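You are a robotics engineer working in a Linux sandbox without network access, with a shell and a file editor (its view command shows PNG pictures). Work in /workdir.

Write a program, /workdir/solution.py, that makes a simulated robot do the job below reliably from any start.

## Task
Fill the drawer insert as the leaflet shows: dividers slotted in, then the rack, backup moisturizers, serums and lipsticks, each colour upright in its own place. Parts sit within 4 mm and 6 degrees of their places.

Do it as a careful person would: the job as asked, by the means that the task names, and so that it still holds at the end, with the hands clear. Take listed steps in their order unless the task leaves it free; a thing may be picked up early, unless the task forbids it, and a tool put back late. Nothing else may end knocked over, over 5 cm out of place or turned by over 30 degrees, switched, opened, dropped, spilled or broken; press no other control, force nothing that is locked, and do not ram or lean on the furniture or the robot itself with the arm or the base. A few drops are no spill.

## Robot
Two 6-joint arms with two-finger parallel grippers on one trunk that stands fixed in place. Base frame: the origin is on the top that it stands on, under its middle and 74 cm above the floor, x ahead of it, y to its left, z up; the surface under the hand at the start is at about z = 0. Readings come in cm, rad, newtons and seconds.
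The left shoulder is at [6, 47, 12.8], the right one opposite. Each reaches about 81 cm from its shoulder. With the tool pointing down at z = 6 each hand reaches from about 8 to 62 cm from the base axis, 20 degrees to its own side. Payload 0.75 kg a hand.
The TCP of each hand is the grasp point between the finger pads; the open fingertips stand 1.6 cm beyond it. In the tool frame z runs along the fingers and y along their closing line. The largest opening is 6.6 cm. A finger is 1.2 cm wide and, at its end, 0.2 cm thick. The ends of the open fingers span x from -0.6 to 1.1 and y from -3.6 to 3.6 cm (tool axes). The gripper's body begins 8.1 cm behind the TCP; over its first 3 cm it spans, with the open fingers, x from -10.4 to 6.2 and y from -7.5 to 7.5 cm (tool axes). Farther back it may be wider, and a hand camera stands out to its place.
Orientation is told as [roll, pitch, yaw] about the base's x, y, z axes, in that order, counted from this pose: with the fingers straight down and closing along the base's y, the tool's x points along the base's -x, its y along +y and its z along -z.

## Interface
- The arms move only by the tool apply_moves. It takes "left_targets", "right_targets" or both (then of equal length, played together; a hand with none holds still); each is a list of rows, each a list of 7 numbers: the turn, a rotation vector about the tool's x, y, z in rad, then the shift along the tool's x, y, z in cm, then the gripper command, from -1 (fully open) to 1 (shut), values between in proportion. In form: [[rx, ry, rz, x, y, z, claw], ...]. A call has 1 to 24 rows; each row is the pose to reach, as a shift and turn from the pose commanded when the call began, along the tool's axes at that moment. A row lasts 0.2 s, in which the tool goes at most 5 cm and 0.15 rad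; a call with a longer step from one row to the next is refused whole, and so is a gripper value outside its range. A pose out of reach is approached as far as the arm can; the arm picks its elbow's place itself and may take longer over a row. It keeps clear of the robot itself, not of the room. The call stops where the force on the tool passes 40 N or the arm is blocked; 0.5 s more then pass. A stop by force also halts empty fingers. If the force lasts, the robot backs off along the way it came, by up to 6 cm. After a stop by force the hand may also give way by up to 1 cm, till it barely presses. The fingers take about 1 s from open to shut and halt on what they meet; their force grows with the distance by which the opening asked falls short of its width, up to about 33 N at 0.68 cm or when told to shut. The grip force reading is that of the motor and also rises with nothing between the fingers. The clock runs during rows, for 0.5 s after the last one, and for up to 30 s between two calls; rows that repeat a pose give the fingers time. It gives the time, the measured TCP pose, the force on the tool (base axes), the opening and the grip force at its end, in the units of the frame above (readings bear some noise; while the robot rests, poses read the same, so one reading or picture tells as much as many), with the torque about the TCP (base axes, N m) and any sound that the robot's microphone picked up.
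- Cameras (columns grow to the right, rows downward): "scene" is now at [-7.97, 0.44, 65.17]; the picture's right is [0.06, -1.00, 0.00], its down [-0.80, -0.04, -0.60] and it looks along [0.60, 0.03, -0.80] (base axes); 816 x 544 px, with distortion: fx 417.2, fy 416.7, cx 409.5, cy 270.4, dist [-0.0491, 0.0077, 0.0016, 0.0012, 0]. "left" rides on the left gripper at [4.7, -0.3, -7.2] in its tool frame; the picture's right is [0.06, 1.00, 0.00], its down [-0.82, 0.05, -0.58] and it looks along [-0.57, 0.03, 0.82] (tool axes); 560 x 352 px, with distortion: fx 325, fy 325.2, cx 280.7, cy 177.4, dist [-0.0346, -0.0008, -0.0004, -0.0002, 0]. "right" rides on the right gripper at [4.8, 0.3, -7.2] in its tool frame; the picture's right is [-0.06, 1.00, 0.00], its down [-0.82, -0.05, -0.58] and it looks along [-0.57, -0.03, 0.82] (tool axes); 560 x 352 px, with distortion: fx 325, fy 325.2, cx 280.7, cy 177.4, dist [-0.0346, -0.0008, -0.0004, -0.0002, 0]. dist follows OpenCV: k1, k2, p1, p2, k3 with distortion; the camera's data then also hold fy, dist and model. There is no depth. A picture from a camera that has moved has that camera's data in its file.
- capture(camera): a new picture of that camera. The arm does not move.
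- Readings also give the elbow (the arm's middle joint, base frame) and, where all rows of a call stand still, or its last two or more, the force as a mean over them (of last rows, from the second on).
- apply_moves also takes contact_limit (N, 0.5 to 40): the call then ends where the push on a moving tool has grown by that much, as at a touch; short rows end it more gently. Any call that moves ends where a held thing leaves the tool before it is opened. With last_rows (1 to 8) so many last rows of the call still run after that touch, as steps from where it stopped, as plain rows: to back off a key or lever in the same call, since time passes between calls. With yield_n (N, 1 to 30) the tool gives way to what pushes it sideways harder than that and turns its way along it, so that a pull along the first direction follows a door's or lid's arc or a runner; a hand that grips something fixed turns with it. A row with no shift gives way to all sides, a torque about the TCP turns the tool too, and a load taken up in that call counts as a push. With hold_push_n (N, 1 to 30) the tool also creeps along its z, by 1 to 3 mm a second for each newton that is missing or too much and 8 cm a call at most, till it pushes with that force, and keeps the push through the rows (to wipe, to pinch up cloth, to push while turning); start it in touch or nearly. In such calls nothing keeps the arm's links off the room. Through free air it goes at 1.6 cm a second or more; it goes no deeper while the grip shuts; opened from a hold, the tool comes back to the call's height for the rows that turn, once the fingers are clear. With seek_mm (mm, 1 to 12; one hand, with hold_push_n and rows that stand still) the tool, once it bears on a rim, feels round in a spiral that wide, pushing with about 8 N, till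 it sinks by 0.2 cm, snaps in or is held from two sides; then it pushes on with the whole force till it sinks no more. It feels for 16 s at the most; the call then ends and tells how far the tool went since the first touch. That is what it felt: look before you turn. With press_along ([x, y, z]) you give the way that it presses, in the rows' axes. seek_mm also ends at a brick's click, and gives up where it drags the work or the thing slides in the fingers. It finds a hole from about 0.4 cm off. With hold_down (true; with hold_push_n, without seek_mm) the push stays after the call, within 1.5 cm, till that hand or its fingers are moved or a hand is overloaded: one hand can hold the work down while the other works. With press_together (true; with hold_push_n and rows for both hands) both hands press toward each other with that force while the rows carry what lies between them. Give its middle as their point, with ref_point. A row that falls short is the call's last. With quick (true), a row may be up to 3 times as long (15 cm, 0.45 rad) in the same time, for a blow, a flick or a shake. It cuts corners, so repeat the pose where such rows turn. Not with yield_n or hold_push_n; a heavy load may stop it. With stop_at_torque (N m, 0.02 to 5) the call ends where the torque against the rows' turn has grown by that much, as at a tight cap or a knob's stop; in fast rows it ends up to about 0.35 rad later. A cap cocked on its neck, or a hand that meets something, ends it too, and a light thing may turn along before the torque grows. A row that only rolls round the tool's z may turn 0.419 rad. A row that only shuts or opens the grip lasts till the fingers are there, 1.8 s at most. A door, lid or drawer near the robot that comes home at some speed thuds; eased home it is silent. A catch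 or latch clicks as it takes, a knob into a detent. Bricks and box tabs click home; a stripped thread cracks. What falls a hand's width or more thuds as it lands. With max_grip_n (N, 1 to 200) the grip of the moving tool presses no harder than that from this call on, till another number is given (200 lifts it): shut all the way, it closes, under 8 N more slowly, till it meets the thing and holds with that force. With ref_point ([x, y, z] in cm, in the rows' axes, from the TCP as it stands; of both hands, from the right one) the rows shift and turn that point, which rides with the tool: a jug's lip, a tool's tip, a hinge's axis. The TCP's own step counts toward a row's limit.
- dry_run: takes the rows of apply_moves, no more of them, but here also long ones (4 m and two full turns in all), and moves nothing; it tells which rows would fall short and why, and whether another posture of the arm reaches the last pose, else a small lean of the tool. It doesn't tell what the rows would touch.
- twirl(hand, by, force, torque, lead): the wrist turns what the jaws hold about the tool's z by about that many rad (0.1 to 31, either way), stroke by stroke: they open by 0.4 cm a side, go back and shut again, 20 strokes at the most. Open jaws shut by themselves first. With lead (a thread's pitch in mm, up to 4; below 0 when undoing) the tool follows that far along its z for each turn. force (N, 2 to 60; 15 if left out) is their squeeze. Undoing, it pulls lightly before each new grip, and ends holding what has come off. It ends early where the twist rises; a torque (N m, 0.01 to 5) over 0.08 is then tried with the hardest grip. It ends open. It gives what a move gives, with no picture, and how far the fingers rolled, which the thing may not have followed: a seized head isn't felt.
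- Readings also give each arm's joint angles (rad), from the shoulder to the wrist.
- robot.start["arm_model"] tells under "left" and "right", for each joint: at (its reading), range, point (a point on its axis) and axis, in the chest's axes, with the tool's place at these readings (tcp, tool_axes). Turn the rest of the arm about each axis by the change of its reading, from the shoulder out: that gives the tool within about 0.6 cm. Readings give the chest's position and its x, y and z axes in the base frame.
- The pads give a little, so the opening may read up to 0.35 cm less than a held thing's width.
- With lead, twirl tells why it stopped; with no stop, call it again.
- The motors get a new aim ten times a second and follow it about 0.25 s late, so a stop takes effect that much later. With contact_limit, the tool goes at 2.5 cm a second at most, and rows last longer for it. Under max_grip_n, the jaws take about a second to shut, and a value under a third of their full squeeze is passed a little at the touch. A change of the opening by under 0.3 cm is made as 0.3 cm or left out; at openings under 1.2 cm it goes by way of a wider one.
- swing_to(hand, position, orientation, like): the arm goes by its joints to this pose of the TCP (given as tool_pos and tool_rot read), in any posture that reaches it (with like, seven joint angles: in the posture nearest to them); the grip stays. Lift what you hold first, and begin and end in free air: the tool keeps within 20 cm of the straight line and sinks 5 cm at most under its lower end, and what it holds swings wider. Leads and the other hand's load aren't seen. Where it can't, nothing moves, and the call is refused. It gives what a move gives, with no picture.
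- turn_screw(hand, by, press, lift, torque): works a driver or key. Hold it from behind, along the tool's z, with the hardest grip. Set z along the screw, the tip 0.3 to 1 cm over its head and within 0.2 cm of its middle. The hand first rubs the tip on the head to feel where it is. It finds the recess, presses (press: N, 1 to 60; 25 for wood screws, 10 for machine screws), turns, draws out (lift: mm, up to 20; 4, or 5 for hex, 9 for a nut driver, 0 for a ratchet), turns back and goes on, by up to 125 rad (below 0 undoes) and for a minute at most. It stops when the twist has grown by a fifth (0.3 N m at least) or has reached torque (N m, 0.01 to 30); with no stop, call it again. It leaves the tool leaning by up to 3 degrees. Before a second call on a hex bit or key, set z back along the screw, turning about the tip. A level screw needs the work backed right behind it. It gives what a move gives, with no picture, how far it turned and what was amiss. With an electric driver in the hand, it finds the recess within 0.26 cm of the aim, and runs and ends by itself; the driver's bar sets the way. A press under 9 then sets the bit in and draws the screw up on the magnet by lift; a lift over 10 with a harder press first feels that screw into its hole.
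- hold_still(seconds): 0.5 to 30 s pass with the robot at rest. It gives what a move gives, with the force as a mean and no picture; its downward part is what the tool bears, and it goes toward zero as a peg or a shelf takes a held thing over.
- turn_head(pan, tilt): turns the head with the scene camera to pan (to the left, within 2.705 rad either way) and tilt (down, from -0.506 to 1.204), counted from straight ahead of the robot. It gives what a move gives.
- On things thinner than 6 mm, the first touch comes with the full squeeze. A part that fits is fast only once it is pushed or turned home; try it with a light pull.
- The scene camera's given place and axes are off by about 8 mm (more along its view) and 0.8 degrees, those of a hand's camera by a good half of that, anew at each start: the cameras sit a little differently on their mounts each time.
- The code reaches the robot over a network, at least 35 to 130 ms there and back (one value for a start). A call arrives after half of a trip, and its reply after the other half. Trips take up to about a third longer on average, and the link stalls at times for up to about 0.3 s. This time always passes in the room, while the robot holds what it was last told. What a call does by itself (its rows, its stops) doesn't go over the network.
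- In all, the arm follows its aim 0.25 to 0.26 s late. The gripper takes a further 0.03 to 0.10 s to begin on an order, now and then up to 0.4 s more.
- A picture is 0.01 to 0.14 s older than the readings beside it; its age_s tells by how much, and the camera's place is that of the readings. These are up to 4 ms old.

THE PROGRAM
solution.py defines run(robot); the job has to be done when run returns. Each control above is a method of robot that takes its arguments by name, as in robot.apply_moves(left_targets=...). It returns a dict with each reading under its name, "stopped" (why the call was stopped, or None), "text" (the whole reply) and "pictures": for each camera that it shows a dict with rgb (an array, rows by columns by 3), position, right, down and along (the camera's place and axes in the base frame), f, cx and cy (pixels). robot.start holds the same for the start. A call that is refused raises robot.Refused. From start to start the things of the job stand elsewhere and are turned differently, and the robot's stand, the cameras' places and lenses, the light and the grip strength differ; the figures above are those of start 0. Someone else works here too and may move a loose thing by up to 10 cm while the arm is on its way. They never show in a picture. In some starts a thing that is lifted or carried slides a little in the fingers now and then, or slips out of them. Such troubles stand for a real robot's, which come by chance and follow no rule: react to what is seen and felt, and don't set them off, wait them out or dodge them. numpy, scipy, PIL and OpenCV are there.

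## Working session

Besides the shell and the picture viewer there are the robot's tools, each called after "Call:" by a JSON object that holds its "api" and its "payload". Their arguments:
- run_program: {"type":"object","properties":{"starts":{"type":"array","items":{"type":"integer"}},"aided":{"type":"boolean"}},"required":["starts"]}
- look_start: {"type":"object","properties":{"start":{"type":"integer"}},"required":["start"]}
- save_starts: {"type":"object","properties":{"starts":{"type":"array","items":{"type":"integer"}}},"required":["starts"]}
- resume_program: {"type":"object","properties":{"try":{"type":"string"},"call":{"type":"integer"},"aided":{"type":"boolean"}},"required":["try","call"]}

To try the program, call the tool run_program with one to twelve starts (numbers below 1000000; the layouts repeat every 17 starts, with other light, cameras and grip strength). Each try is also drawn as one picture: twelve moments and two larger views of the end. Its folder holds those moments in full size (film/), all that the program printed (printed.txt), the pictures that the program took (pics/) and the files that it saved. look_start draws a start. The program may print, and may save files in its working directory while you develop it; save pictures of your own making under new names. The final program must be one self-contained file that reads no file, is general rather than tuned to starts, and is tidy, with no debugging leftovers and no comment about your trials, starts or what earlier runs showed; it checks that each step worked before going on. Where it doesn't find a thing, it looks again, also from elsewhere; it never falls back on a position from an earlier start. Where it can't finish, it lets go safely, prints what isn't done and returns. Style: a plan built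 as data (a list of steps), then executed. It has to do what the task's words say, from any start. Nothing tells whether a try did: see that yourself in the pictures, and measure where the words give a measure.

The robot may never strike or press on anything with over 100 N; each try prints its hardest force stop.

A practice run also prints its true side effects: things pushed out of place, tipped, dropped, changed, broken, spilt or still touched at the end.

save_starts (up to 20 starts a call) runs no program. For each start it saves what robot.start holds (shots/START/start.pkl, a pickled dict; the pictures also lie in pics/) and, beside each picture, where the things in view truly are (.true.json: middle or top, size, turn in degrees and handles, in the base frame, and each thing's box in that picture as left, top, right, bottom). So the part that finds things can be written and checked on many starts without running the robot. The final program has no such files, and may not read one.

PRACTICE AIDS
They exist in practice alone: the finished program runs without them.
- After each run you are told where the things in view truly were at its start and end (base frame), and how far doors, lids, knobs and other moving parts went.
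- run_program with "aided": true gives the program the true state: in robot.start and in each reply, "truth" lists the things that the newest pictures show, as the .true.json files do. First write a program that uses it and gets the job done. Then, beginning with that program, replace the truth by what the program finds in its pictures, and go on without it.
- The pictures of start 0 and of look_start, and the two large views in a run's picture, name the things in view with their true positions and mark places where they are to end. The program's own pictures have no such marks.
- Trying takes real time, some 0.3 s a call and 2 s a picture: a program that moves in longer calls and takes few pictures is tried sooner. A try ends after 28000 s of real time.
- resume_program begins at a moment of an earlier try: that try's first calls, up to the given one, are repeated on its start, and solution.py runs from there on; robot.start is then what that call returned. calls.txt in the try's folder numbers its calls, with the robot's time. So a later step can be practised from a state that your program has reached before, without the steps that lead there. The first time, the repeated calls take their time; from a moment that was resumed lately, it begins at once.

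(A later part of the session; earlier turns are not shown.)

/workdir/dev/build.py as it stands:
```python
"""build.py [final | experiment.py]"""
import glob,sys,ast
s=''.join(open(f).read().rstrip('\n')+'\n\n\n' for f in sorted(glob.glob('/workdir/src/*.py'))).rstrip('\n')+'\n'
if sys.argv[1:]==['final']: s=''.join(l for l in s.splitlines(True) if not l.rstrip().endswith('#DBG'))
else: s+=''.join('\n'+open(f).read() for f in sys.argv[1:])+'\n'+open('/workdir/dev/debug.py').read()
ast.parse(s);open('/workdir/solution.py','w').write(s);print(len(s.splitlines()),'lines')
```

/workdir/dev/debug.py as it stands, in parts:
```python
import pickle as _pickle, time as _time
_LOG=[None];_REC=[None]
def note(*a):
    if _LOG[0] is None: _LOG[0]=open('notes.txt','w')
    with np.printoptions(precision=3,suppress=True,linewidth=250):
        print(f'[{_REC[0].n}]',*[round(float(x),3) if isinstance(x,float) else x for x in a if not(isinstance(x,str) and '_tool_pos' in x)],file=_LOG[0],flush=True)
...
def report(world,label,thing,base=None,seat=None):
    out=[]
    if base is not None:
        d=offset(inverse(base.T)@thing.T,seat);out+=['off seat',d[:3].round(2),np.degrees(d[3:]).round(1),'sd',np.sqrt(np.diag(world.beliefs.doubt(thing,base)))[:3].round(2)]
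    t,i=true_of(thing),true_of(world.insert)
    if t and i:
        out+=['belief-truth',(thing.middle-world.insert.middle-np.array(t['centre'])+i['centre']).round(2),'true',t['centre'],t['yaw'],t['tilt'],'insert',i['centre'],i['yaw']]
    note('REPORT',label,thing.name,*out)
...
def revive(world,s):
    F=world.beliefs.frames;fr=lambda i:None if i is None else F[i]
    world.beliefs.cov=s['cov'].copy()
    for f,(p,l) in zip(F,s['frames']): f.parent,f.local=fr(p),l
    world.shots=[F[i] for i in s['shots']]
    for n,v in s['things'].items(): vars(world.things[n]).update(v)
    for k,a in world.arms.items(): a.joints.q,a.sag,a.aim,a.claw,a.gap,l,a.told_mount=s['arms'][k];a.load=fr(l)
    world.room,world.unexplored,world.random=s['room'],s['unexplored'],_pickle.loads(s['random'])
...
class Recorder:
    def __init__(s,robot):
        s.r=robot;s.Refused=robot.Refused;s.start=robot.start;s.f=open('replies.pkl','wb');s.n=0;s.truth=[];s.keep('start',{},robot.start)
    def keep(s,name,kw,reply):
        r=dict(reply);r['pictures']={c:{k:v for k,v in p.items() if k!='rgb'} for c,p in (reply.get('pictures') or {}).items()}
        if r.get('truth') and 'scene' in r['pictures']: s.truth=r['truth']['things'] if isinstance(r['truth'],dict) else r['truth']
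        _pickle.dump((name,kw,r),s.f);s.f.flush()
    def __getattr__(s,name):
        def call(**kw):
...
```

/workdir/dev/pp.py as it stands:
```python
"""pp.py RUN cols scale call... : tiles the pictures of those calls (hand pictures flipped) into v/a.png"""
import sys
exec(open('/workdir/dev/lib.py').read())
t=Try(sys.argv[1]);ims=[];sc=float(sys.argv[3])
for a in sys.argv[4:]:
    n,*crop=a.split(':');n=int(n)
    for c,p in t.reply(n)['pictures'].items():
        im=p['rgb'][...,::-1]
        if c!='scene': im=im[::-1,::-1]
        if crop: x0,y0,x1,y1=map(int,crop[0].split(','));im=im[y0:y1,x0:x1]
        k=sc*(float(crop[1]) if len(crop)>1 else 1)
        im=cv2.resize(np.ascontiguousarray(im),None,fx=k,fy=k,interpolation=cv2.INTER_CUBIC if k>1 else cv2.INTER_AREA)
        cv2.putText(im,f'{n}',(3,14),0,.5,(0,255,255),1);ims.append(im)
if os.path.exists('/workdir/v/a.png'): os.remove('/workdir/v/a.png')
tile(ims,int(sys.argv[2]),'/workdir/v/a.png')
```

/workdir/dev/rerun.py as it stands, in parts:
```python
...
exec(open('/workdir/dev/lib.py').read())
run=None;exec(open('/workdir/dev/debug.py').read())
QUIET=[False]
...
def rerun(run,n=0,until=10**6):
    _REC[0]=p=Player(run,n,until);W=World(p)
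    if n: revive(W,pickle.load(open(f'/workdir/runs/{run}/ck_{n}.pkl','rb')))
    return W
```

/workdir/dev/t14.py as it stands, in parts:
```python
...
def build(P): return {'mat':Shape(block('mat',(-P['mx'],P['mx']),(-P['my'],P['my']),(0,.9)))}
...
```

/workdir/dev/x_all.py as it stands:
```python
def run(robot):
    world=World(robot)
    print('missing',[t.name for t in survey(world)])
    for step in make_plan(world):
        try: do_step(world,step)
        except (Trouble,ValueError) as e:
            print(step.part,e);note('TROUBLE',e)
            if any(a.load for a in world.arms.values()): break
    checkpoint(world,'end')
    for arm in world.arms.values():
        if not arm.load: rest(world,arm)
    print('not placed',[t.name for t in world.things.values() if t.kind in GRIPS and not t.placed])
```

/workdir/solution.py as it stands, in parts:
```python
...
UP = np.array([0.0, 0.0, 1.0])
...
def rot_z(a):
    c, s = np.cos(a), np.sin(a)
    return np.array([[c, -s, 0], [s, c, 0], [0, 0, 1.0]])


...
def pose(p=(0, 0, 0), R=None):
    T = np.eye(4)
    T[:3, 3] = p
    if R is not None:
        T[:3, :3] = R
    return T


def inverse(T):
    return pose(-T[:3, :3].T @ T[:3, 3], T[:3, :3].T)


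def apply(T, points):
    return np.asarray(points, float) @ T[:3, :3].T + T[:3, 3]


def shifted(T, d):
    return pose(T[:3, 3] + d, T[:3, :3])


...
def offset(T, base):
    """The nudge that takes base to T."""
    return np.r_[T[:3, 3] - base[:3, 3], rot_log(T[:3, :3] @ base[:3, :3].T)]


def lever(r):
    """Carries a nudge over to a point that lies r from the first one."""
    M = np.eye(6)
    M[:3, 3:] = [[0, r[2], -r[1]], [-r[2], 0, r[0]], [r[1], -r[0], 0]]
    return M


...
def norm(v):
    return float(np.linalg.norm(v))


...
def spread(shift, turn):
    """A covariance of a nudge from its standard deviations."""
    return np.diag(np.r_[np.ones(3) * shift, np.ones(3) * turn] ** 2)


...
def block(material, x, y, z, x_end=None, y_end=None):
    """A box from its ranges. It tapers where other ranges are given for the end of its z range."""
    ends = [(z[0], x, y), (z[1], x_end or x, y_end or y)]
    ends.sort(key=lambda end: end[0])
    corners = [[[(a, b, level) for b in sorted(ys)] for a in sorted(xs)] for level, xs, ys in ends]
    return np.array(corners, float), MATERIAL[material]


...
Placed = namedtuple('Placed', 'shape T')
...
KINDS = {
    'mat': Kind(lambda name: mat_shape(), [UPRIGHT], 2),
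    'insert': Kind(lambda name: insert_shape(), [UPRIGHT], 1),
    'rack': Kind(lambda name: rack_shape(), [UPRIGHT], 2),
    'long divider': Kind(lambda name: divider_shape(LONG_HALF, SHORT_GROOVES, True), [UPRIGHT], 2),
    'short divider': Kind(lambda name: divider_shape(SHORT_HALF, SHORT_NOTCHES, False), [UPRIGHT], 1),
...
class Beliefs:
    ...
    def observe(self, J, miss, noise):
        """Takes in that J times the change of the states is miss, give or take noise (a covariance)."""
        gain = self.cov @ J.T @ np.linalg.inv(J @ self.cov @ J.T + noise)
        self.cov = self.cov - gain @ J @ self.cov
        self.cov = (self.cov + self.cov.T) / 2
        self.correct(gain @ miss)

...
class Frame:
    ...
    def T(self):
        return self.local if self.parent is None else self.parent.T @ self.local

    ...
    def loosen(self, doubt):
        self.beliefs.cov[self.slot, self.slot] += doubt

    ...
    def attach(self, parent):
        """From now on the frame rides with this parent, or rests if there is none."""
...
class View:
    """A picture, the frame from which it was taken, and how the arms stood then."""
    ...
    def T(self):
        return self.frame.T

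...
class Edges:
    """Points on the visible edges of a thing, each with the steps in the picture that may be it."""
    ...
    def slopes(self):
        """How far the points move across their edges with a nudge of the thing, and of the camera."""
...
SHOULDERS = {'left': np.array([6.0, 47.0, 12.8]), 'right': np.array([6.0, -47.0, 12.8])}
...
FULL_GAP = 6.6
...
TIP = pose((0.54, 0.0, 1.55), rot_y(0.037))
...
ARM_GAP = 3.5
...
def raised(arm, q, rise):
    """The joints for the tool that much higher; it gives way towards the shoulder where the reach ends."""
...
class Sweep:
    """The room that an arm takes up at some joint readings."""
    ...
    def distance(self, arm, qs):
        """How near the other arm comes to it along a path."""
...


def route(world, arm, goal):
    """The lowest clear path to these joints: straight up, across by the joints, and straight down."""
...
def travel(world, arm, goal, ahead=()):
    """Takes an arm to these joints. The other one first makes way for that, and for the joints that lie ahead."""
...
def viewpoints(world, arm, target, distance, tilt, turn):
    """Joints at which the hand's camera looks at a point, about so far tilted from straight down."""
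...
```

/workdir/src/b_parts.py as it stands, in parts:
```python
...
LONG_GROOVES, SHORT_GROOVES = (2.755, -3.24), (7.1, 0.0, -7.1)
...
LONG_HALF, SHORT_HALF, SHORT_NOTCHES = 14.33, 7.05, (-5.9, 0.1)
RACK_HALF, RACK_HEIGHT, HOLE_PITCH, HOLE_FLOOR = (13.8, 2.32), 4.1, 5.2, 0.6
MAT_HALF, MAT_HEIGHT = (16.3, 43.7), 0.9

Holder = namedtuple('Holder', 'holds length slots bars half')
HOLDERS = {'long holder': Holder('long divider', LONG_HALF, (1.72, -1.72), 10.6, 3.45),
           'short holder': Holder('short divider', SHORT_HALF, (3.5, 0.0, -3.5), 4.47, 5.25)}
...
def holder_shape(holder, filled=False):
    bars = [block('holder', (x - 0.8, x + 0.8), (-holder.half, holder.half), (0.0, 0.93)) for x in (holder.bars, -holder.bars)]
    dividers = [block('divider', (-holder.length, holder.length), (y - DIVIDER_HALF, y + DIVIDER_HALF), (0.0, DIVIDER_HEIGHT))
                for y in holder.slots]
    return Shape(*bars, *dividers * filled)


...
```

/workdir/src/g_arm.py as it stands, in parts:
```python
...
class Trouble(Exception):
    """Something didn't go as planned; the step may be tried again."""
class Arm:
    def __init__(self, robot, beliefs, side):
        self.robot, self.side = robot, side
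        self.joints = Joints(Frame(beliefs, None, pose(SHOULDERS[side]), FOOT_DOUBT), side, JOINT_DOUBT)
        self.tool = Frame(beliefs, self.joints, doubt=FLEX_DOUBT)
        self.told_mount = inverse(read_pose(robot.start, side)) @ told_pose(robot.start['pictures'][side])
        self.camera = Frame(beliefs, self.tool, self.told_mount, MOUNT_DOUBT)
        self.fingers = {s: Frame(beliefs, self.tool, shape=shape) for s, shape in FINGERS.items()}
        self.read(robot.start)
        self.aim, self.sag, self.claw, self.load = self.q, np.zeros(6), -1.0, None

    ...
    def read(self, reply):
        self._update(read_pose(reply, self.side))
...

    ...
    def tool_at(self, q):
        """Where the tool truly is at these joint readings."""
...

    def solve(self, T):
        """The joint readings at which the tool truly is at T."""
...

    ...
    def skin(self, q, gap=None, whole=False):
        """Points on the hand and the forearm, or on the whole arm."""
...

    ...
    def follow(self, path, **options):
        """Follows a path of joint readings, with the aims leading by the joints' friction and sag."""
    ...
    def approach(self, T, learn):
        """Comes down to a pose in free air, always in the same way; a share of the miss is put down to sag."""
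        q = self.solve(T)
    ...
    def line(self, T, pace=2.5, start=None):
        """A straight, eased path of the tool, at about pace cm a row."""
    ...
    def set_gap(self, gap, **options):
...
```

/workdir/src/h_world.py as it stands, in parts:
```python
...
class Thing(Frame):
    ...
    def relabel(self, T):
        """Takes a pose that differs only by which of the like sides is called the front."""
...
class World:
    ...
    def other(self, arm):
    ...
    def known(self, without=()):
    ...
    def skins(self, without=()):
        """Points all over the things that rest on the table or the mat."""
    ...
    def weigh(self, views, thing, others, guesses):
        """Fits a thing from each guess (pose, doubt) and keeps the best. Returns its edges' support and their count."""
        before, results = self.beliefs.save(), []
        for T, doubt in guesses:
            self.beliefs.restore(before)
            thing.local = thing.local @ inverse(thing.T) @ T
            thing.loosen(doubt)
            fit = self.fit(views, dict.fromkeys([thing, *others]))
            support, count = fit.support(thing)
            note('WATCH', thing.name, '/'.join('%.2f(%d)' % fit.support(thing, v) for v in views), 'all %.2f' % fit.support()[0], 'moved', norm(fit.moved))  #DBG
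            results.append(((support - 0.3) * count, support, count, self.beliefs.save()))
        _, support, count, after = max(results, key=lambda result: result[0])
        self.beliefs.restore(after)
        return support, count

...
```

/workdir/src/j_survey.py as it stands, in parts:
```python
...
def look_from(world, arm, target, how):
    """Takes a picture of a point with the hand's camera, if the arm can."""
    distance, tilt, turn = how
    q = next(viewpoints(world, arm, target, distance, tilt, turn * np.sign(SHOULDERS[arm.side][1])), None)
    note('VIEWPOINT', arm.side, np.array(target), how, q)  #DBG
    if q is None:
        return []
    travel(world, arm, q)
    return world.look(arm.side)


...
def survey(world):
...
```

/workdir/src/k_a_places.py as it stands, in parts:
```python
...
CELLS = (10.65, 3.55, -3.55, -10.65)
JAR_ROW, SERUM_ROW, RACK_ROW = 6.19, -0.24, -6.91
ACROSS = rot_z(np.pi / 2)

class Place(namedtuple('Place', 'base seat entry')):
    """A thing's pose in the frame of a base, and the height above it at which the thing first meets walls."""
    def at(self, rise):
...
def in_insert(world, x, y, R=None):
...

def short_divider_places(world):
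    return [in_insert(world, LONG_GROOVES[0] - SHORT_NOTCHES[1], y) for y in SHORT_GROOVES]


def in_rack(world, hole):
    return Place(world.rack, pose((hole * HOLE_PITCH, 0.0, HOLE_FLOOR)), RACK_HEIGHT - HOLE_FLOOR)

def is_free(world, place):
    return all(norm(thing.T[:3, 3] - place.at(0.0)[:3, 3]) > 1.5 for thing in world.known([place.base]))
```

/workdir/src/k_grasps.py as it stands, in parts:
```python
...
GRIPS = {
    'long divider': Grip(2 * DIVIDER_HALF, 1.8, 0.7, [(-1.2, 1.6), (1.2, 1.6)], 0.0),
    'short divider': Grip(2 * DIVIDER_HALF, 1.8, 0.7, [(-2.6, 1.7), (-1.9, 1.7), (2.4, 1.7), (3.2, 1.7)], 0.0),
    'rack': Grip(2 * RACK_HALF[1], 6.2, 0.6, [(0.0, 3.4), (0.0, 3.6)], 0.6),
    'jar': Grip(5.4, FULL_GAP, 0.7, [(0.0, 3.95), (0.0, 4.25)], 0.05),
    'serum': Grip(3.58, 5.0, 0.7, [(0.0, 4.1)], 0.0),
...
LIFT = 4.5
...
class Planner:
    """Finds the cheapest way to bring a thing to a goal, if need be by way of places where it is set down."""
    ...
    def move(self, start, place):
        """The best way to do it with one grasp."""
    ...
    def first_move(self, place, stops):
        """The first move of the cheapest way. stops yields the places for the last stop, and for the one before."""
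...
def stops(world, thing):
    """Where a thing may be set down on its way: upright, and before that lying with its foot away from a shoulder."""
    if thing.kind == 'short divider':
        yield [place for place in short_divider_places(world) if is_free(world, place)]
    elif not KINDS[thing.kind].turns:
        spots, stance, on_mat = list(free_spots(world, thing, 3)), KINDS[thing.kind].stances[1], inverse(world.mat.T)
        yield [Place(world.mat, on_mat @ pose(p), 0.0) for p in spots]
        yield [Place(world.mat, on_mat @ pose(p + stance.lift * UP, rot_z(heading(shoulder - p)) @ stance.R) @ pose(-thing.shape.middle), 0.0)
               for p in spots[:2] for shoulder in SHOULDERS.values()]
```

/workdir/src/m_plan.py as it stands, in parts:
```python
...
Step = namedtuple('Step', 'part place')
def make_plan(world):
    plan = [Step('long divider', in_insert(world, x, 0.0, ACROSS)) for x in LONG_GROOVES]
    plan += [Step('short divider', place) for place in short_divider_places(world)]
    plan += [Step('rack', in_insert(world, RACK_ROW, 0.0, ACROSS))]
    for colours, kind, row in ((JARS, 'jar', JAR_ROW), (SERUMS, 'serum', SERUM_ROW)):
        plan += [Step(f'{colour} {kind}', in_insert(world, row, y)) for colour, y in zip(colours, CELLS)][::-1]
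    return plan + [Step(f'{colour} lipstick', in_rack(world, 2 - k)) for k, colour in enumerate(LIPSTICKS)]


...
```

```bash
cd /workdir; rm src/l_skills.py
cat > src/l_a_watching.py <<'E'
# ----------------------------------------------------------------------------
# Watching the work
# ----------------------------------------------------------------------------

STIRRED = spread((0.12, 0.12, 0.02), (0.002, 0.002, 0.008))
SLID = spread((0.06, 0.01, 0.06), (0.004, 0.015, 0.002))
SLIPPED = spread((0.4, 0.02, 0.6), (0.01, 0.12, 0.005))
WATCH_POSTS = list(product((27.0, 34.0), (0.5, 0.8, 1.1), (-1.2, -0.8, -0.4, 0.0, 0.4)))


def corners(thing):
    """The corners of a thing's underside, or two points of its axis if it is round."""
    if not KINDS[thing.kind].turns:
        return np.array([0 * UP, 0.5 * thing.shape.high[2] * UP])
    return np.array(list(product(*zip(thing.shape.low[:2], thing.shape.high[:2]), [0.0])))


def nearby(world, thing):
    return [t for t in world.known([world.mat]) if norm(t.middle - thing.middle) < 4.0 + t.shape.radius]


class Lookout:
    """Judges from where the other hand best sees a held thing against the base that it goes into."""

    def __init__(self, world, worker, tool, base):
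        self.world, self.worker, self.watcher = world, worker, world.other(worker)
        self.held, self.base = Placed(worker.load.shape, tool @ worker.load.local), Placed(base.shape, base.T)
        self.scene = [Placed(t.shape, t.T) for t in world.known([worker.load])] + [self.held] + worker.parts(worker.solve(tool))
        self.known = np.linalg.inv(spread(0.3, 0.03)) + self._information(worker.side, tool @ worker.camera.local, self.scene)

    def _information(self, camera, T, scene):
        view, parts = View(self.world.robot.start['pictures'][camera], Placed(None, T)), []
        for placed in (self.held, self.base):
            J = Edges(view, placed, scene, 8.0).slopes()[0] @ lever(placed.T[:3, 3] - self.held.T[:3, 3])
            parts.append(J.T @ J * 30 / (30 + len(J)) + 1e-4 * np.eye(6))
        return parts[0] @ np.linalg.solve(sum(parts), parts[1])

    def doubt(self, q):
        """How uncertain the thing's corners are with the watcher at these joints."""
        scene, camera = self.scene + self.watcher.parts(q), self.watcher.tool_at(q) @ self.watcher.camera.local
        cov = np.linalg.inv(self.known + self._information(self.watcher.side, camera, scene)
                            + self._information('scene', self.world.head.T, scene))
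        levers = [lever(self.held.T[:3, :3] @ corner)[:3] for corner in corners(self.worker.load)]
        return np.sqrt(max(np.trace(L @ cov @ L.T) for L in levers))

    def take_post(self, corridor, enough):
        """Moves the watcher to a better post, clear of the worker's corridor, unless it sees well enough."""
        world, watcher, now = self.world, self.watcher, self.doubt(self.watcher.q)
        note('POST', 'now', now, enough)  #DBG
        if now < enough:
            return
        target, taken = apply(self.held.T, self.held.shape.middle), Sweep(self.worker, corridor)
        posts = [q for distance, tilt, turn in WATCH_POSTS
                 for q in islice(viewpoints(world, watcher, target, distance, tilt, turn * watcher.sign), 1)]
        posts = sorted(((self.doubt(q), q) for q in posts if taken.distance(watcher, [q]) > ARM_GAP), key=lambda post: post[0])
        note('POST', np.array([p[0] for p in posts]))  #DBG
        for doubt, q in posts[:4]:
            if doubt < 0.85 * now:
                path = route(world, watcher, q)
                if Sweep(self.worker, [self.worker.q]).distance(watcher, path) > ARM_GAP:
                    return watcher.follow(path)
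E
cat > src/l_b_skills.py <<'E'
# ----------------------------------------------------------------------------
# Picking up and setting down
# ----------------------------------------------------------------------------

HOVER, BRINK = 5.0, 2.4


def stray(points, T, goal):
    """How far points of a thing are from where they are at the goal: across at most, and each in height."""
    miss = apply(T, points) - apply(goal, points)
    return np.linalg.norm(miss[:, :2], axis=1).max(), miss[:, 2]


def settle(arm, tool, points, bound, learns=(0.8, 0.5, 0.4, 0.3, 0.3)):
    """Brings the tool to a pose, again and again until these points of it are within a bound. Tells if it had to move."""
    for count, learn in enumerate(learns):
        across, heights = stray(points, arm.tool.T, tool)
        note('SETTLE', across, np.abs(heights).max(), (1000 * arm.sag).round())  #DBG
        if across < bound * (1 + 0.1 * count) and np.abs(heights).max() < 0.15 + bound:
            break
        arm.approach(tool, learn)
    return count > 0


def pick(world, move, thing):
    arm, grip, tips = move.arm, GRIPS[thing.kind], TIP[None, :3, 3]
    thing.relabel(move.start)
    q = arm.solve(thing.T @ move.grasp)
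    travel(world, arm, raised(arm, q, HOVER), [q])
    world.weigh(world.look(arm.side, 'scene'), thing, nearby(world, thing), [(thing.T, STIRRED)])
    report(world, 'hover', thing)  #DBG
    arm.set_gap(grip.opening)
    settle(arm, shifted(thing.T @ move.grasp, BRINK * UP), tips, 0.15)
    arm.follow(arm.line(thing.T @ move.grasp, 0.6))
    note('REACHED', offset(arm.tool.T, thing.T @ move.grasp))  #DBG
    arm.set_gap(0.0)
    note('GRIPPED', thing.name, arm.gap, offset(arm.tool.T, thing.T @ move.grasp))  #DBG
    if abs(arm.gap - grip.width + 0.15) > 0.3:
        arm.set_gap(grip.opening)
        raise Trouble(f'the fingers missed the {thing.name}')
    take_hold(world, arm, thing, move.grasp)
    arm.follow(arm.line(shifted(arm.tool.T, LIFT * UP), 1.0))


def take_hold(world, arm, thing, grasp):
    """The fingers have drawn the thing into their middle and turned it square to them."""
    thing.attach(arm.tool)
    arm.load = thing
    spot = apply(inverse(thing.local), TIP[:3, 3]) * [1.0, 0.0, 1.0]
    thing.loosen(spread((0.04, 0.3, 0.04), (0.05, 0.01, 0.05)))
    square = offset(pose(R=grasp[:3, :3].T), thing.local)
    J = np.zeros((3, len(world.beliefs.cov)))
    J[:, thing.slot] = lever(thing.local[:3, :3] @ spot)[[1, 3, 5]]
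    world.beliefs.observe(J, np.array([-apply(thing.local, spot)[1], square[3], square[5]]), np.diag([0.04, 0.012, 0.008]) ** 2)


# Heights over the entry: where a thing is lined up, and how far it is pressed to find the mouth.
POISE, PRESS = 0.5, -0.7
SEARCH = [(0.0, 0.0)] * 2 + [(0.0, 0.1), (0.0, -0.1), (0.12, 0.0), (-0.12, 0.0), (0.0, 0.2), (0.0, -0.2)]
TOLERANCES = {'long divider': 0.08, 'short divider': 0.07, 'rack': 0.08, 'lipstick': 0.1, 'jar': 0.12, 'serum': 0.12}


class Placing:
    """Sets the thing that an arm holds into a place."""

    def __init__(self, world, arm, place):
        self.world, self.arm, self.place, self.thing = world, arm, place, arm.load
        self.grip, self.bound = GRIPS[self.thing.kind], TOLERANCES[self.thing.kind] if place.entry else 0.4

    def tool(self, height, aside=(0.0, 0.0)):
        """The tool's pose with the thing so high over the entry."""
        return self.place.at(self.place.entry + height) @ pose((*aside, 0.0)) @ inverse(self.thing.local)

    def look(self, doubt, touched=False):
        """Returns how high the thing's corners are above their seat."""
        world, thing = self.world, self.thing
        if touched and self.place.entry:
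            self.place.base.loosen(STIRRED)
        views = world.look(self.arm.side, world.other(self.arm).side, 'scene')
        world.weigh(views, thing, nearby(world, thing), [(thing.T, doubt), (thing.T, SLIPPED)])
        report(world, 'down' if touched else 'above', thing, self.place.base, self.place.seat)  #DBG
        return stray(corners(thing), thing.T, self.place.at(0.0))[1]

    def slide(self, tool):
        self.arm.follow(self.arm.line(tool, 0.4))
        note('DOWN', offset(self.arm.tool.T, tool), self.arm.force)  #DBG

    def line_up(self, aside):
        points = apply(self.thing.local, corners(self.thing))
        if settle(self.arm, self.tool(POISE, aside), points, self.bound) and self.place.entry:
            self.look(0.3 * SLID)
            settle(self.arm, self.tool(POISE, aside), points, self.bound, (0.3,) * 7)

    def enter(self, aside):
        """One try at getting it in. Tells whether it is down on its seat."""
        self.line_up(aside)
        if self.place.entry:
            self.slide(self.tool(PRESS, aside))
            if self.look(9 * SLID, True).max() > self.place.entry - 0.35:
                return False
        self.slide(self.tool(self.grip.drop - self.place.entry - 0.05))
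        return self.look(9 * SLID, True).max() < self.grip.drop + 0.6

    def carry(self):
        arm, above = self.arm, self.arm.solve(self.tool(1.6))
        corridor = [raised(arm, above, 3.0), above, arm.solve(self.tool(-self.place.entry))]
        travel(self.world, arm, above, corridor)
        if self.place.entry:
            Lookout(self.world, arm, self.tool(0.0), self.place.base).take_post(corridor, 0.5 * self.bound)
        self.look(SLID)

    def let_go(self):
        arm, thing = self.arm, self.thing
        arm.set_gap(self.grip.opening)
        arm.load = None
        thing.attach(self.place.base)
        arm.follow(arm.line(shifted(arm.tool.T, (LIFT + 1.0) * UP), 1.0))
        arm.set_gap(FULL_GAP)
        views = self.world.look(arm.side, self.world.other(arm).side, 'scene')
        fallen = pose(np.r_[thing.T[:2, 3], self.place.at(0.0)[2, 3]], self.place.at(0.0)[:3, :3])
        self.world.weigh(views, thing, nearby(self.world, thing), [(fallen, spread((0.15, 0.15, 0.08), 0.01))])
        report(self.world, 'left', thing, self.place.base, self.place.seat)  #DBG

    def run(self):
        self.carry()
        for aside in SEARCH:
            if self.enter(aside):
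                return self.let_go()
            note('AGAIN')  #DBG
            self.arm.follow(self.arm.line(self.tool(1.2), 0.8))
            self.look(4 * SLID, True)
        raise Trouble(f'the {self.thing.name} does not go in')
E
python3 - <<'E'
import re
def sub(f,a,b,n=1):
    s=open(f).read();assert a in s,(f,a);open(f,'w').write(s.replace(a,b) if n==0 else s.replace(a,b,n))
sub('src/g_arm.py',"self.robot, self.side = robot, side","self.robot, self.side, self.sign = robot, side, np.sign(SHOULDERS[side][1])")
sub('src/j_survey.py',"np.sign(SHOULDERS[arm.side][1])","arm.sign",0)
sub('src/h_world.py','''"""Fits a thing from each guess (pose, doubt) and keeps the best. Returns its edges' support and their count."""''','''"""Fits a thing from each guess (pose, doubt) and keeps the first, unless another is clearly better.

        Returns its edges' support and their count."""''')
sub('src/h_world.py',"results.append(((support - 0.3) * count, support","results.append(((support - 0.3 - 0.03 * bool(results)) * count, support")
sub('src/b_parts.py',"""    bars = [block('holder', (x - 0.8, x + 0.8), (-holder.half, holder.half), (0.0, 0.93)) for x in (holder.bars, -holder.bars)]
""","""    ends = [-holder.half] + [y + s * SLOT_HALF for y in sorted(holder.slots) for s in (-1, 1)] + [holder.half]
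    bars = [block('holder', (x - 0.8, x + 0.8), span, (0.0, HOLDER_HEIGHT))
            for x in (holder.bars, -holder.bars) for span in zip(ends[::2], ends[1::2])]
""")
sub('src/b_parts.py',"MAT_HALF, MAT_HEIGHT = (16.3, 43.7), 0.9\n","MAT_HALF, MAT_HEIGHT = (16.3, 43.7), 0.9\nHOLDER_HEIGHT, SLOT_HALF = 0.93, 0.3\n")
sub('src/k_a_places.py',"def is_free(","""def in_holder(world, kind):
    \"\"\"The long holder's slots: a long divider stands in both bars, a short one in either, and either way round.\"\"\"
    holder = HOLDERS['long holder']
    ways = [(0.0, 0.0)] if kind == holder.holds else product((holder.bars, -holder.bars), (0.0, np.pi))
    return [Place(world.things['long holder'], pose((x, y, 0.0), rot_z(yaw)), HOLDER_HEIGHT) for (x, yaw), y in product(ways, holder.slots)]


def is_free(""")
sub('src/k_a_places.py',"""def is_free(world, place):
    return all(norm(thing.T[:3, 3] - place.at(0.0)[:3, 3]) > 1.5 for thing in world.known([place.base]))""","""def is_free(world, thing, place):
    return cKDTree(world.skins([thing, place.base])).query(apply(place.at(0.0), thing.shape.skin(0.6)))[0].min() > 0.6""")
sub('src/k_grasps.py',"""    if thing.kind == 'short divider':
        yield [place for place in short_divider_places(world) if is_free(world, place)]""","""    if thing.kind.endswith('divider'):
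        yield [place for place in in_holder(world, thing.kind) if is_free(world, thing, place)]""")
sub('src/k_a_places.py',"""def short_divider_places(world):
    return [in_insert(world, LONG_GROOVES[0] - SHORT_NOTCHES[1], y) for y in SHORT_GROOVES]


""","")
sub('src/k_a_places.py',"JAR_ROW, SERUM_ROW, RACK_ROW = 6.19, -0.24, -6.91\n","LONG_ROWS, SHORT_ROW, JAR_ROW, SERUM_ROW, RACK_ROW = (2.85, -3.14), 2.74, 6.25, -0.16, -6.85\n")
sub('src/m_plan.py',"for x in LONG_GROOVES]","for x in LONG_ROWS]")
sub('src/m_plan.py',"[Step('short divider', place) for place in short_divider_places(world)]","[Step('short divider', in_insert(world, SHORT_ROW, y)) for y in SHORT_GROOVES]")
E
cat > dev/r.py <<'E'
"""r.py RUN N [experiment]: builds a solution.py that goes on from checkpoint N of that try"""
import sys,subprocess,base64,pickle,zlib
run,n=sys.argv[1],int(sys.argv[2])
subprocess.run(['python3','/workdir/dev/build.py',sys.argv[3] if len(sys.argv)>3 else '/workdir/dev/x_all.py'])
blob=base64.b64encode(zlib.compress(open(f'/workdir/runs/{run}/ck_{n}.pkl','rb').read())).decode()
calls=[]
with open(f'/workdir/runs/{run}/replies.pkl','rb') as f:
    while len(calls)<=n: calls.append(pickle.load(f))
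open('/workdir/solution.py','a').write(f'''
import base64 as _b,zlib as _z
_RESUME[:]=[_pickle.loads(_z.decompress(_b.b64decode({blob!r}))),_pickle.loads(_z.decompress(_b.b64decode({base64.b64encode(zlib.compress(pickle.dumps(calls))).decode()!r})))]
''')
E
python3 - <<'E'
def sub(f,a,b):
    s=open(f).read();assert a in s,(f,a);open(f,'w').write(s.replace(a,b,1))
sub('/workdir/dev/debug.py',"_LOG=[None];_REC=[None]","_LOG=[None];_REC=[None];_RESUME=[]")
sub('/workdir/dev/debug.py',"s.n=0;s.truth=[];s.keep('start',{},robot.start)","""s.n=0;s.truth=[]
        if not _RESUME: s.keep('start',{},robot.start)
        else:
            for c in _RESUME[1]: _pickle.dump(c,s.f)
            s.n=len(_RESUME[1])-1;s.start=dict(_RESUME[1][0][2])
            s.start['pictures']={c:dict(p,rgb=np.zeros((544,816,3) if c=='scene' else (352,560,3),np.uint8)) for c,p in s.start['pictures'].items()}""")
sub('/workdir/dev/x_all.py',"    print('missing',[t.name for t in survey(world)])","    if _RESUME: revive(world,_RESUME[0])\n    else: print('missing',[t.name for t in survey(world)])")
sub('/workdir/dev/x_all.py',"        try: do_step","        if any(t.placed and t.name.startswith(step.part) and norm(t.T[:3,3]-step.place.at(0)[:3,3])<1 for t in world.known()): continue\n        try: do_step")
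E
cat > dev/t35.py <<'E'
exec(open('/workdir/dev/rerun.py').read())
import time
W=rerun('012_start19',172)
plan=make_plan(W)
for k in (2,3,4):
    step=plan[k];th=W.things['short divider 3']
    t=time.time();mv=Planner(W,th).first_move(step.place,stops(W,th));print(time.time()-t)
    a=mv.arm;th0=th.local;th.parent=a.tool;th.local=inverse(mv.grasp);a.load=th;a.gap=.3
    P=Placing(W,a,mv.place);above=a.solve(P.tool(1.6));q0=a.q;a.joints.q=above
    W.other(a).gap=6.6;W.other(a).follow=lambda p:print('->',p[-1],W.other(a).tool_at(p[-1])[:3,3])
    t=time.time();Lookout(W,a,P.tool(0),mv.place.base).take_post([raised(a,above,3.),above],.01);print(time.time()-t)
    a.load=None;th.parent=None;th.local=th0;a.joints.q=q0
E
export OMP_NUM_THREADS=1; python3 dev/t35.py
```

```text
[172] MOVE short divider 3 9.956 5.635 ('right', array([1.86, 0.  , 2.55]), array([21.061, -5.274,  0.836]))
3.880147695541382
[172] POST now 0.37 0.01
[172] POST [0.191 0.208 0.216 0.231 0.24  0.243 0.256 0.287 0.309 0.314 0.32  0.325]
-> [-0.687  0.594  1.065 -0.502  1.576  1.805] [38.41   8.25  14.025]
1.5523293018341064
[172] MOVE short divider 3 7.863 7.863 ('right', array([-1.857,  0.   ,  2.706]), array([41.804,  5.278,  1.669]))
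0.8454411029815674
[172] POST now 0.287 0.01
[172] POST [0.135 0.137 0.149 0.152 0.152 0.153 0.158 0.159 0.163 0.167 0.187 0.197 0.205 0.207]
2.45812726020813
[172] MOVE short divider 3 4.946 4.946 ('right', array([-1.516,  0.   ,  2.631]), array([41.891, -1.822,  1.656]))
0.950446367263794
[172] POST now 0.148 0.01
[172] POST [0.134 0.138 0.149 0.153 0.155 0.163 0.174 0.177 0.179 0.206]
1.4772000312805176
```

```bash
cd /workdir; python3 dev/build.py dev/x_all.py; cp -r src bak/src_006
```

```text
2175 lines
```

Call:
{"api": "run_program", "payload": {"starts": [0,19,20,26,5], "aided": true}}

```text
start 0: the program ran to its end; ended at 286 s after 184 calls; force stops 0; side effects: divider long is still touched; picture: runs/013_start0/film.png
truly, at the start (base frame, cm): drawer insert middle [39.7, 5.4, 2.8], turned -90.0 degrees; long divider middle [25.2, 5.4, 2.3], turned -90.0 degrees; long divider middle [21.8, 5.4, 2.3], turned -90.0 degrees; short divider middle [43.6, -14.1, 2.3], turned 0.0 degrees; short divider middle [43.6, -17.6, 2.3], turned 0.0 degrees; short divider middle [43.6, -21.1, 2.3], turned 0.0 degrees; backup moisturizer middle [35.3, 29.7, 3.3], turned -59.0 degrees; backup moisturizer middle [35.9, 39.2, 3.3], turned -147.0 degrees; backup moisturizer middle [42.0, 47.9, 3.3], turned -84.0 degrees; backup moisturizer middle [24.0, 45.5, 3.3], turned 75.0 degrees; face serum middle [11.9, 31.0, 1.8], turned 88.0 degrees; face serum middle [29.5, 25.4, 5.4], turned -83.0 degrees; face serum middle [34.6, 48.8, 5.4], turned -82.0 degrees; face serum middle [21.3, 38.8, 5.4], turned -89.0 degrees; lipstick rack middle [34.4, -38.0, 3.0], turned 30.0 degrees; lipstick middle [12.9, -0.7, 3.7], turned 45.0 degrees
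truly, at the end (base frame, cm): drawer insert middle [39.7, 5.4, 2.8], turned -90.0 degrees; long divider middle [42.5, 5.3, 8.1], turned -90.0 degrees; long divider middle [21.8, 5.4, 2.3], turned -90.0 degrees; short divider middle [43.6, -14.1, 2.3], turned 0.0 degrees; short divider middle [43.6, -17.6, 2.3], turned 0.0 degrees; short divider middle [43.6, -21.1, 2.3], turned 0.0 degrees; backup moisturizer middle [35.3, 29.7, 3.3], turned -59.0 degrees; backup moisturizer middle [35.9, 39.2, 3.3], turned -147.0 degrees; backup moisturizer middle [42.0, 47.9, 3.3], turned -84.0 degrees; backup moisturizer middle [24.0, 45.5, 3.3], turned 75.0 degrees; face serum middle [11.9, 31.0, 1.8], turned 88.0 degrees; face serum middle [29.5, 25.4, 5.4], turned -83.0 degrees; face serum middle [34.6, 48.8, 5.4], turned -82.0 degrees; face serum middle [21.3, 38.8, 5.4], turned -89.0 degrees; lipstick rack middle [34.4, -38.0, 3.0], turned 30.0 degrees; lipstick middle [12.9, -0.7, 3.7], turned 45.0 degrees
missing []
long divider the long divider 1 does not go in
not placed ['rack', 'white jar', 'blue jar', 'pink jar', 'green jar', 'long divider 1', 'long divider 2', 'short divider 1', 'short divider 2', 'short divider 3', 'brown serum', 'black serum', 'yellow serum', 'teal serum', 'red lipstick', 'pink lipstick', 'orange lipstick', 'purple lipstick', 'black lipstick']

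start 19: the program ran to its end; ended at 968 s after 640 calls; force stops 0; side effects: divider short is still touched; picture: runs/013_start19/film.png
truly, at the start (base frame, cm): drawer insert middle [39.0, 5.2, 2.8], turned -90.0 degrees; long divider middle [24.5, 5.2, 2.3], turned -90.0 degrees; long divider middle [21.1, 5.2, 2.3], turned -90.0 degrees; short divider middle [43.0, -14.2, 2.3], turned 0.0 degrees; short divider middle [43.0, -17.7, 2.3], turned 0.0 degrees; short divider middle [43.0, -21.2, 2.3], turned 0.0 degrees; backup moisturizer middle [22.7, 48.4, 3.3], turned 40.0 degrees; backup moisturizer middle [44.4, 48.2, 3.3], turned 39.0 degrees; backup moisturizer middle [40.7, 37.5, 3.3], turned 136.0 degrees; backup moisturizer middle [46.3, 27.3, 3.3], turned -63.0 degrees; face serum middle [29.5, 40.4, 5.4], turned -72.0 degrees; face serum middle [36.2, 26.0, 5.4], turned 116.0 degrees; face serum middle [35.0, 48.3, 5.4], turned -111.0 degrees; face serum middle [19.5, 39.3, 5.4], turned 33.0 degrees; lipstick rack middle [36.4, -34.6, 3.0], turned 0.0 degrees; lipstick middle [24.3, -26.3, 4.6], turned -51.0 degrees
truly, at the end (base frame, cm): drawer insert middle [39.2, 5.1, 2.8], turned -90.0 degrees; long divider middle [42.0, 5.2, 3.2], turned -90.0 degrees; long divider middle [36.1, 5.2, 3.2], turned -90.0 degrees; short divider middle [41.9, 12.3, 3.2], turned 0.0 degrees; short divider middle [41.9, 5.2, 3.2], turned 0.0 degrees; short divider middle [42.0, -1.7, 7.2], turned 1.0 degrees; backup moisturizer middle [22.7, 48.4, 3.3], turned 40.0 degrees; backup moisturizer middle [44.4, 48.2, 3.3], turned 39.0 degrees; backup moisturizer middle [40.7, 37.5, 3.3], turned 136.0 degrees; backup moisturizer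 middle [46.3, 27.3, 3.3], turned -63.0 degrees; face serum middle [29.5, 40.4, 5.4], turned -72.0 degrees; face serum middle [36.2, 26.0, 5.4], turned 116.0 degrees; face serum middle [35.0, 48.3, 5.4], turned -111.0 degrees; face serum middle [19.5, 39.3, 5.4], turned 33.0 degrees; lipstick rack middle [36.4, -34.6, 3.0], turned 0.0 degrees; lipstick middle [24.3, -26.3, 4.6], turned -51.0 degrees
missing []
short divider the short divider 1 does not go in
not placed ['rack', 'white jar', 'blue jar', 'pink jar', 'green jar', 'short divider 1', 'brown serum', 'black serum', 'yellow serum', 'teal serum', 'red lipstick', 'pink lipstick', 'orange lipstick', 'purple lipstick', 'black lipstick']

start 20: the program ran to its end; ended at 1203 s after 751 calls; force stops 0; side effects: lipstick red is still touched; picture: runs/013_start20/film.png
truly, at the start (base frame, cm): drawer insert middle [39.7, 5.4, 2.8], turned -90.0 degrees; long divider middle [25.2, 5.4, 2.3], turned -90.0 degrees; long divider middle [21.8, 5.4, 2.3], turned -90.0 degrees; short divider middle [43.6, -14.1, 2.3], turned 0.0 degrees; short divider middle [43.6, -17.6, 2.3], turned 0.0 degrees; short divider middle [43.6, -21.1, 2.3], turned 0.0 degrees; backup moisturizer middle [23.6, 47.8, 3.3], turned 9.0 degrees; backup moisturizer middle [37.7, 30.5, 3.3], turned 9.0 degrees; backup moisturizer middle [42.1, 47.6, 3.3], turned -87.0 degrees; backup moisturizer middle [41.1, 38.0, 3.3], turned -92.0 degrees; face serum middle [13.5, 26.3, 1.8], turned -91.0 degrees; face serum middle [44.3, 25.8, 5.4], turned 167.0 degrees; face serum middle [31.6, 44.8, 5.4], turned -118.0 degrees; face serum middle [15.7, 18.8, 4.5], turned 167.0 degrees; lipstick rack middle [28.6, -36.0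, 3.0], turned -6.0 degrees; lipstick middle [25.5, -21.5, 4.6], turned -10.0 degrees
truly, at the end (base frame, cm): drawer insert middle [39.8, 5.5, 2.8], turned -90.0 degrees; long divider middle [42.6, 5.5, 3.2], turned -90.0 degrees; long divider middle [36.6, 5.5, 3.2], turned -90.0 degrees; short divider middle [42.5, 12.6, 3.2], turned 0.0 degrees; short divider middle [42.5, 5.5, 3.2], turned 0.0 degrees; short divider middle [42.5, -1.6, 3.2], turned 0.0 degrees; backup moisturizer middle [46.0, 16.2, 4.2], turned -10.0 degrees; backup moisturizer middle [46.1, 9.1, 4.2], turned -5.0 degrees; backup moisturizer middle [46.1, 1.9, 4.2], turned -133.0 degrees; backup moisturizer middle [45.9, -5.1, 4.2], turned -103.0 degrees; face serum middle [39.5, 16.1, 6.3], turned 35.0 degrees; face serum middle [39.8, 9.0, 6.3], turned -163.0 degrees; face serum middle [39.7, 2.0, 6.3], turned -138.0 degrees; face serum middle [39.7, -5.3, 6.3], turned -168.0 degrees; lipstick rack middle [32.9, 5.6, 3.9], turned 90.0 degrees; lipstick middle [35.8, 16.7, 20.2], turned 14.0 degrees
missing []
red lipstick the right arm was stopped: the arm fell short
not placed ['red lipstick', 'pink lipstick', 'orange lipstick', 'purple lipstick', 'black lipstick']

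start 26: the program ran to its end; ended at 309 s after 185 calls; force stops 0; side effects: divider long is still touched; picture: runs/013_start26/film.png
truly, at the start (base frame, cm): drawer insert middle [39.7, 5.4, 2.8], turned -90.0 degrees; long divider middle [25.2, 5.4, 2.3], turned -90.0 degrees; long divider middle [21.8, 5.4, 2.3], turned -90.0 degrees; short divider middle [43.6, -14.1, 2.3], turned 0.0 degrees; short divider middle [43.6, -17.6, 2.3], turned 0.0 degrees; short divider middle [43.6, -21.1, 2.3], turned 0.0 degrees; backup moisturizer middle [37.9, 27.6, 3.3], turned -117.0 degrees; backup moisturizer middle [44.9, 40.1, 3.3], turned 79.0 degrees; backup moisturizer middle [45.3, 49.3, 3.3], turned -112.0 degrees; backup moisturizer middle [47.1, 27.4, 3.3], turned -63.0 degrees; face serum middle [21.5, 26.8, 5.4], turned 91.0 degrees; face serum middle [29.1, 26.6, 5.4], turned -102.0 degrees; face serum middle [37.2, 46.6, 5.4], turned -115.0 degrees; face serum middle [26.9, 43.7, 5.4], turned -11.0 degrees; lipstick rack middle [35.9, -38.0, 3.0], turned -166.0 degrees; lipstick middle [15.6, -7.6, 3.7], turned -6.0 degrees
truly, at the end (base frame, cm): drawer insert middle [39.4, 5.5, 2.8], turned -90.0 degrees; long divider middle [41.9, 6.1, 7.8], turned -90.0 degrees; long divider middle [21.8, 5.4, 2.3], turned -90.0 degrees; short divider middle [43.6, -14.1, 2.3], turned 0.0 degrees; short divider middle [43.6, -17.6, 2.3], turned 0.0 degrees; short divider middle [43.6, -21.1, 2.3], turned 0.0 degrees; backup moisturizer middle [37.9, 27.6, 3.3], turned -117.0 degrees; backup moisturizer middle [44.9, 40.1, 3.3], turned 79.0 degrees; backup moisturizer middle [47.1, 27.4, 3.3], turned -63.0 degrees; face serum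 middle [21.5, 26.8, 5.4], turned 91.0 degrees; face serum middle [29.1, 26.6, 5.4], turned -102.0 degrees; face serum middle [37.2, 46.6, 5.4], turned -115.0 degrees; face serum middle [26.9, 43.7, 5.4], turned -11.0 degrees; lipstick rack middle [35.9, -38.0, 3.0], turned -166.0 degrees; lipstick middle [15.6, -7.6, 3.7], turned -6.0 degrees; lipstick middle [37.6, -24.0, 4.6], turned 30.0 degrees
missing []
long divider the left arm was stopped: the arm fell short
not placed ['rack', 'white jar', 'blue jar', 'pink jar', 'green jar', 'long divider 1', 'long divider 2', 'short divider 1', 'short divider 2', 'short divider 3', 'brown serum', 'black serum', 'yellow serum', 'teal serum', 'red lipstick', 'pink lipstick', 'orange lipstick', 'purple lipstick', 'black lipstick']

start 5: the program crashed; ended at 706 s after 427 calls; force stops 0; side effects: lipstick red is still touched; picture: runs/013_start5/film.png
truly, at the start (base frame, cm): drawer insert middle [39.7, 5.4, 2.8], turned -90.0 degrees; long divider middle [25.2, 5.4, 2.3], turned -90.0 degrees; long divider middle [21.8, 5.4, 2.3], turned -90.0 degrees; short divider middle [43.6, -14.1, 2.3], turned 0.0 degrees; short divider middle [43.6, -17.6, 2.3], turned 0.0 degrees; short divider middle [43.6, -21.1, 2.3], turned 0.0 degrees; backup moisturizer middle [28.7, 48.5, 3.3], turned 164.0 degrees; backup moisturizer middle [40.5, 37.5, 3.3], turned 23.0 degrees; backup moisturizer middle [20.5, 43.8, 3.3], turned 163.0 degrees; backup moisturizer middle [47.1, 27.4, 3.3], turned -63.0 degrees; face serum middle [28.9, 39.2, 5.4], turned -69.0 degrees; face serum middle [29.5, 25.4, 5.4], turned -83.0 degrees; face serum middle [39.0, 45.4, 5.4], turned 99.0 degrees; face serum middle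 [20.4, 29.7, 5.4], turned -85.0 degrees; lipstick rack middle [36.9, -34.4, 3.0], turned 0.0 degrees; lipstick middle [24.9, -26.5, 4.6], turned -141.0 degrees
truly, at the end (base frame, cm): drawer insert middle [39.7, 5.5, 2.8], turned -90.0 degrees; long divider middle [42.6, 5.5, 3.2], turned -90.0 degrees; long divider middle [36.6, 5.5, 3.2], turned -90.0 degrees; short divider middle [42.4, 12.6, 3.2], turned 0.0 degrees; short divider middle [42.5, 5.5, 3.2], turned 0.0 degrees; short divider middle [42.5, -1.6, 3.2], turned 0.0 degrees; backup moisturizer middle [28.7, 48.5, 3.3], turned 164.0 degrees; backup moisturizer middle [40.5, 37.5, 3.3], turned 23.0 degrees; backup moisturizer middle [20.5, 43.8, 3.3], turned 163.0 degrees; backup moisturizer middle [46.0, -5.2, 4.2], turned -65.0 degrees; face serum middle [28.9, 39.2, 5.4], turned -69.0 degrees; face serum middle [29.5, 25.4, 5.4], turned -83.0 degrees; face serum middle [39.0, 45.4, 5.4], turned 99.0 degrees; face serum middle [20.4, 29.7, 5.4], turned -85.0 degrees; lipstick rack middle [36.9, -34.4, 3.0], turned 0.0 degrees; lipstick middle [26.6, -34.6, 10.1], turned -145.0 degrees
missing []
rack neither hand can get at the rack
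pink jar the left arm was stopped: the arm fell short
blue jar the left arm was stopped: the arm fell short
white jar the left arm was stopped: the arm fell short
teal serum the left arm was stopped: the arm fell short
yellow serum the left arm was stopped: the arm fell short
black serum the left arm was stopped: the arm fell short
brown serum the left arm was stopped: the arm fell short
red lipstick the left arm was stopped: the arm fell short
Traceback (most recent call last):
  File "solution.py", line 2175, in run
    _run(_REC[0])
    ~~~~^^^^^^^^^
  File "solution.py", line 2114, in run
    if not arm.load: rest(world,arm)
                     ~~~~^^^^^^^^^^^
  File "solution.py", line 1605, in rest
    arm.follow(route(world, arm, rest_joints(arm)))
    ~~~~~~~~~~^^^^^^^^^^^^^^^^^^^^^^^^^^^^^^^^^^^^^
  File "solution.py", line 1224, in follow
    raise Trouble(f'the {self.side} arm was stopped: {stopped}')
<run_path>.Trouble: the left arm was stopped: the arm fell short
```

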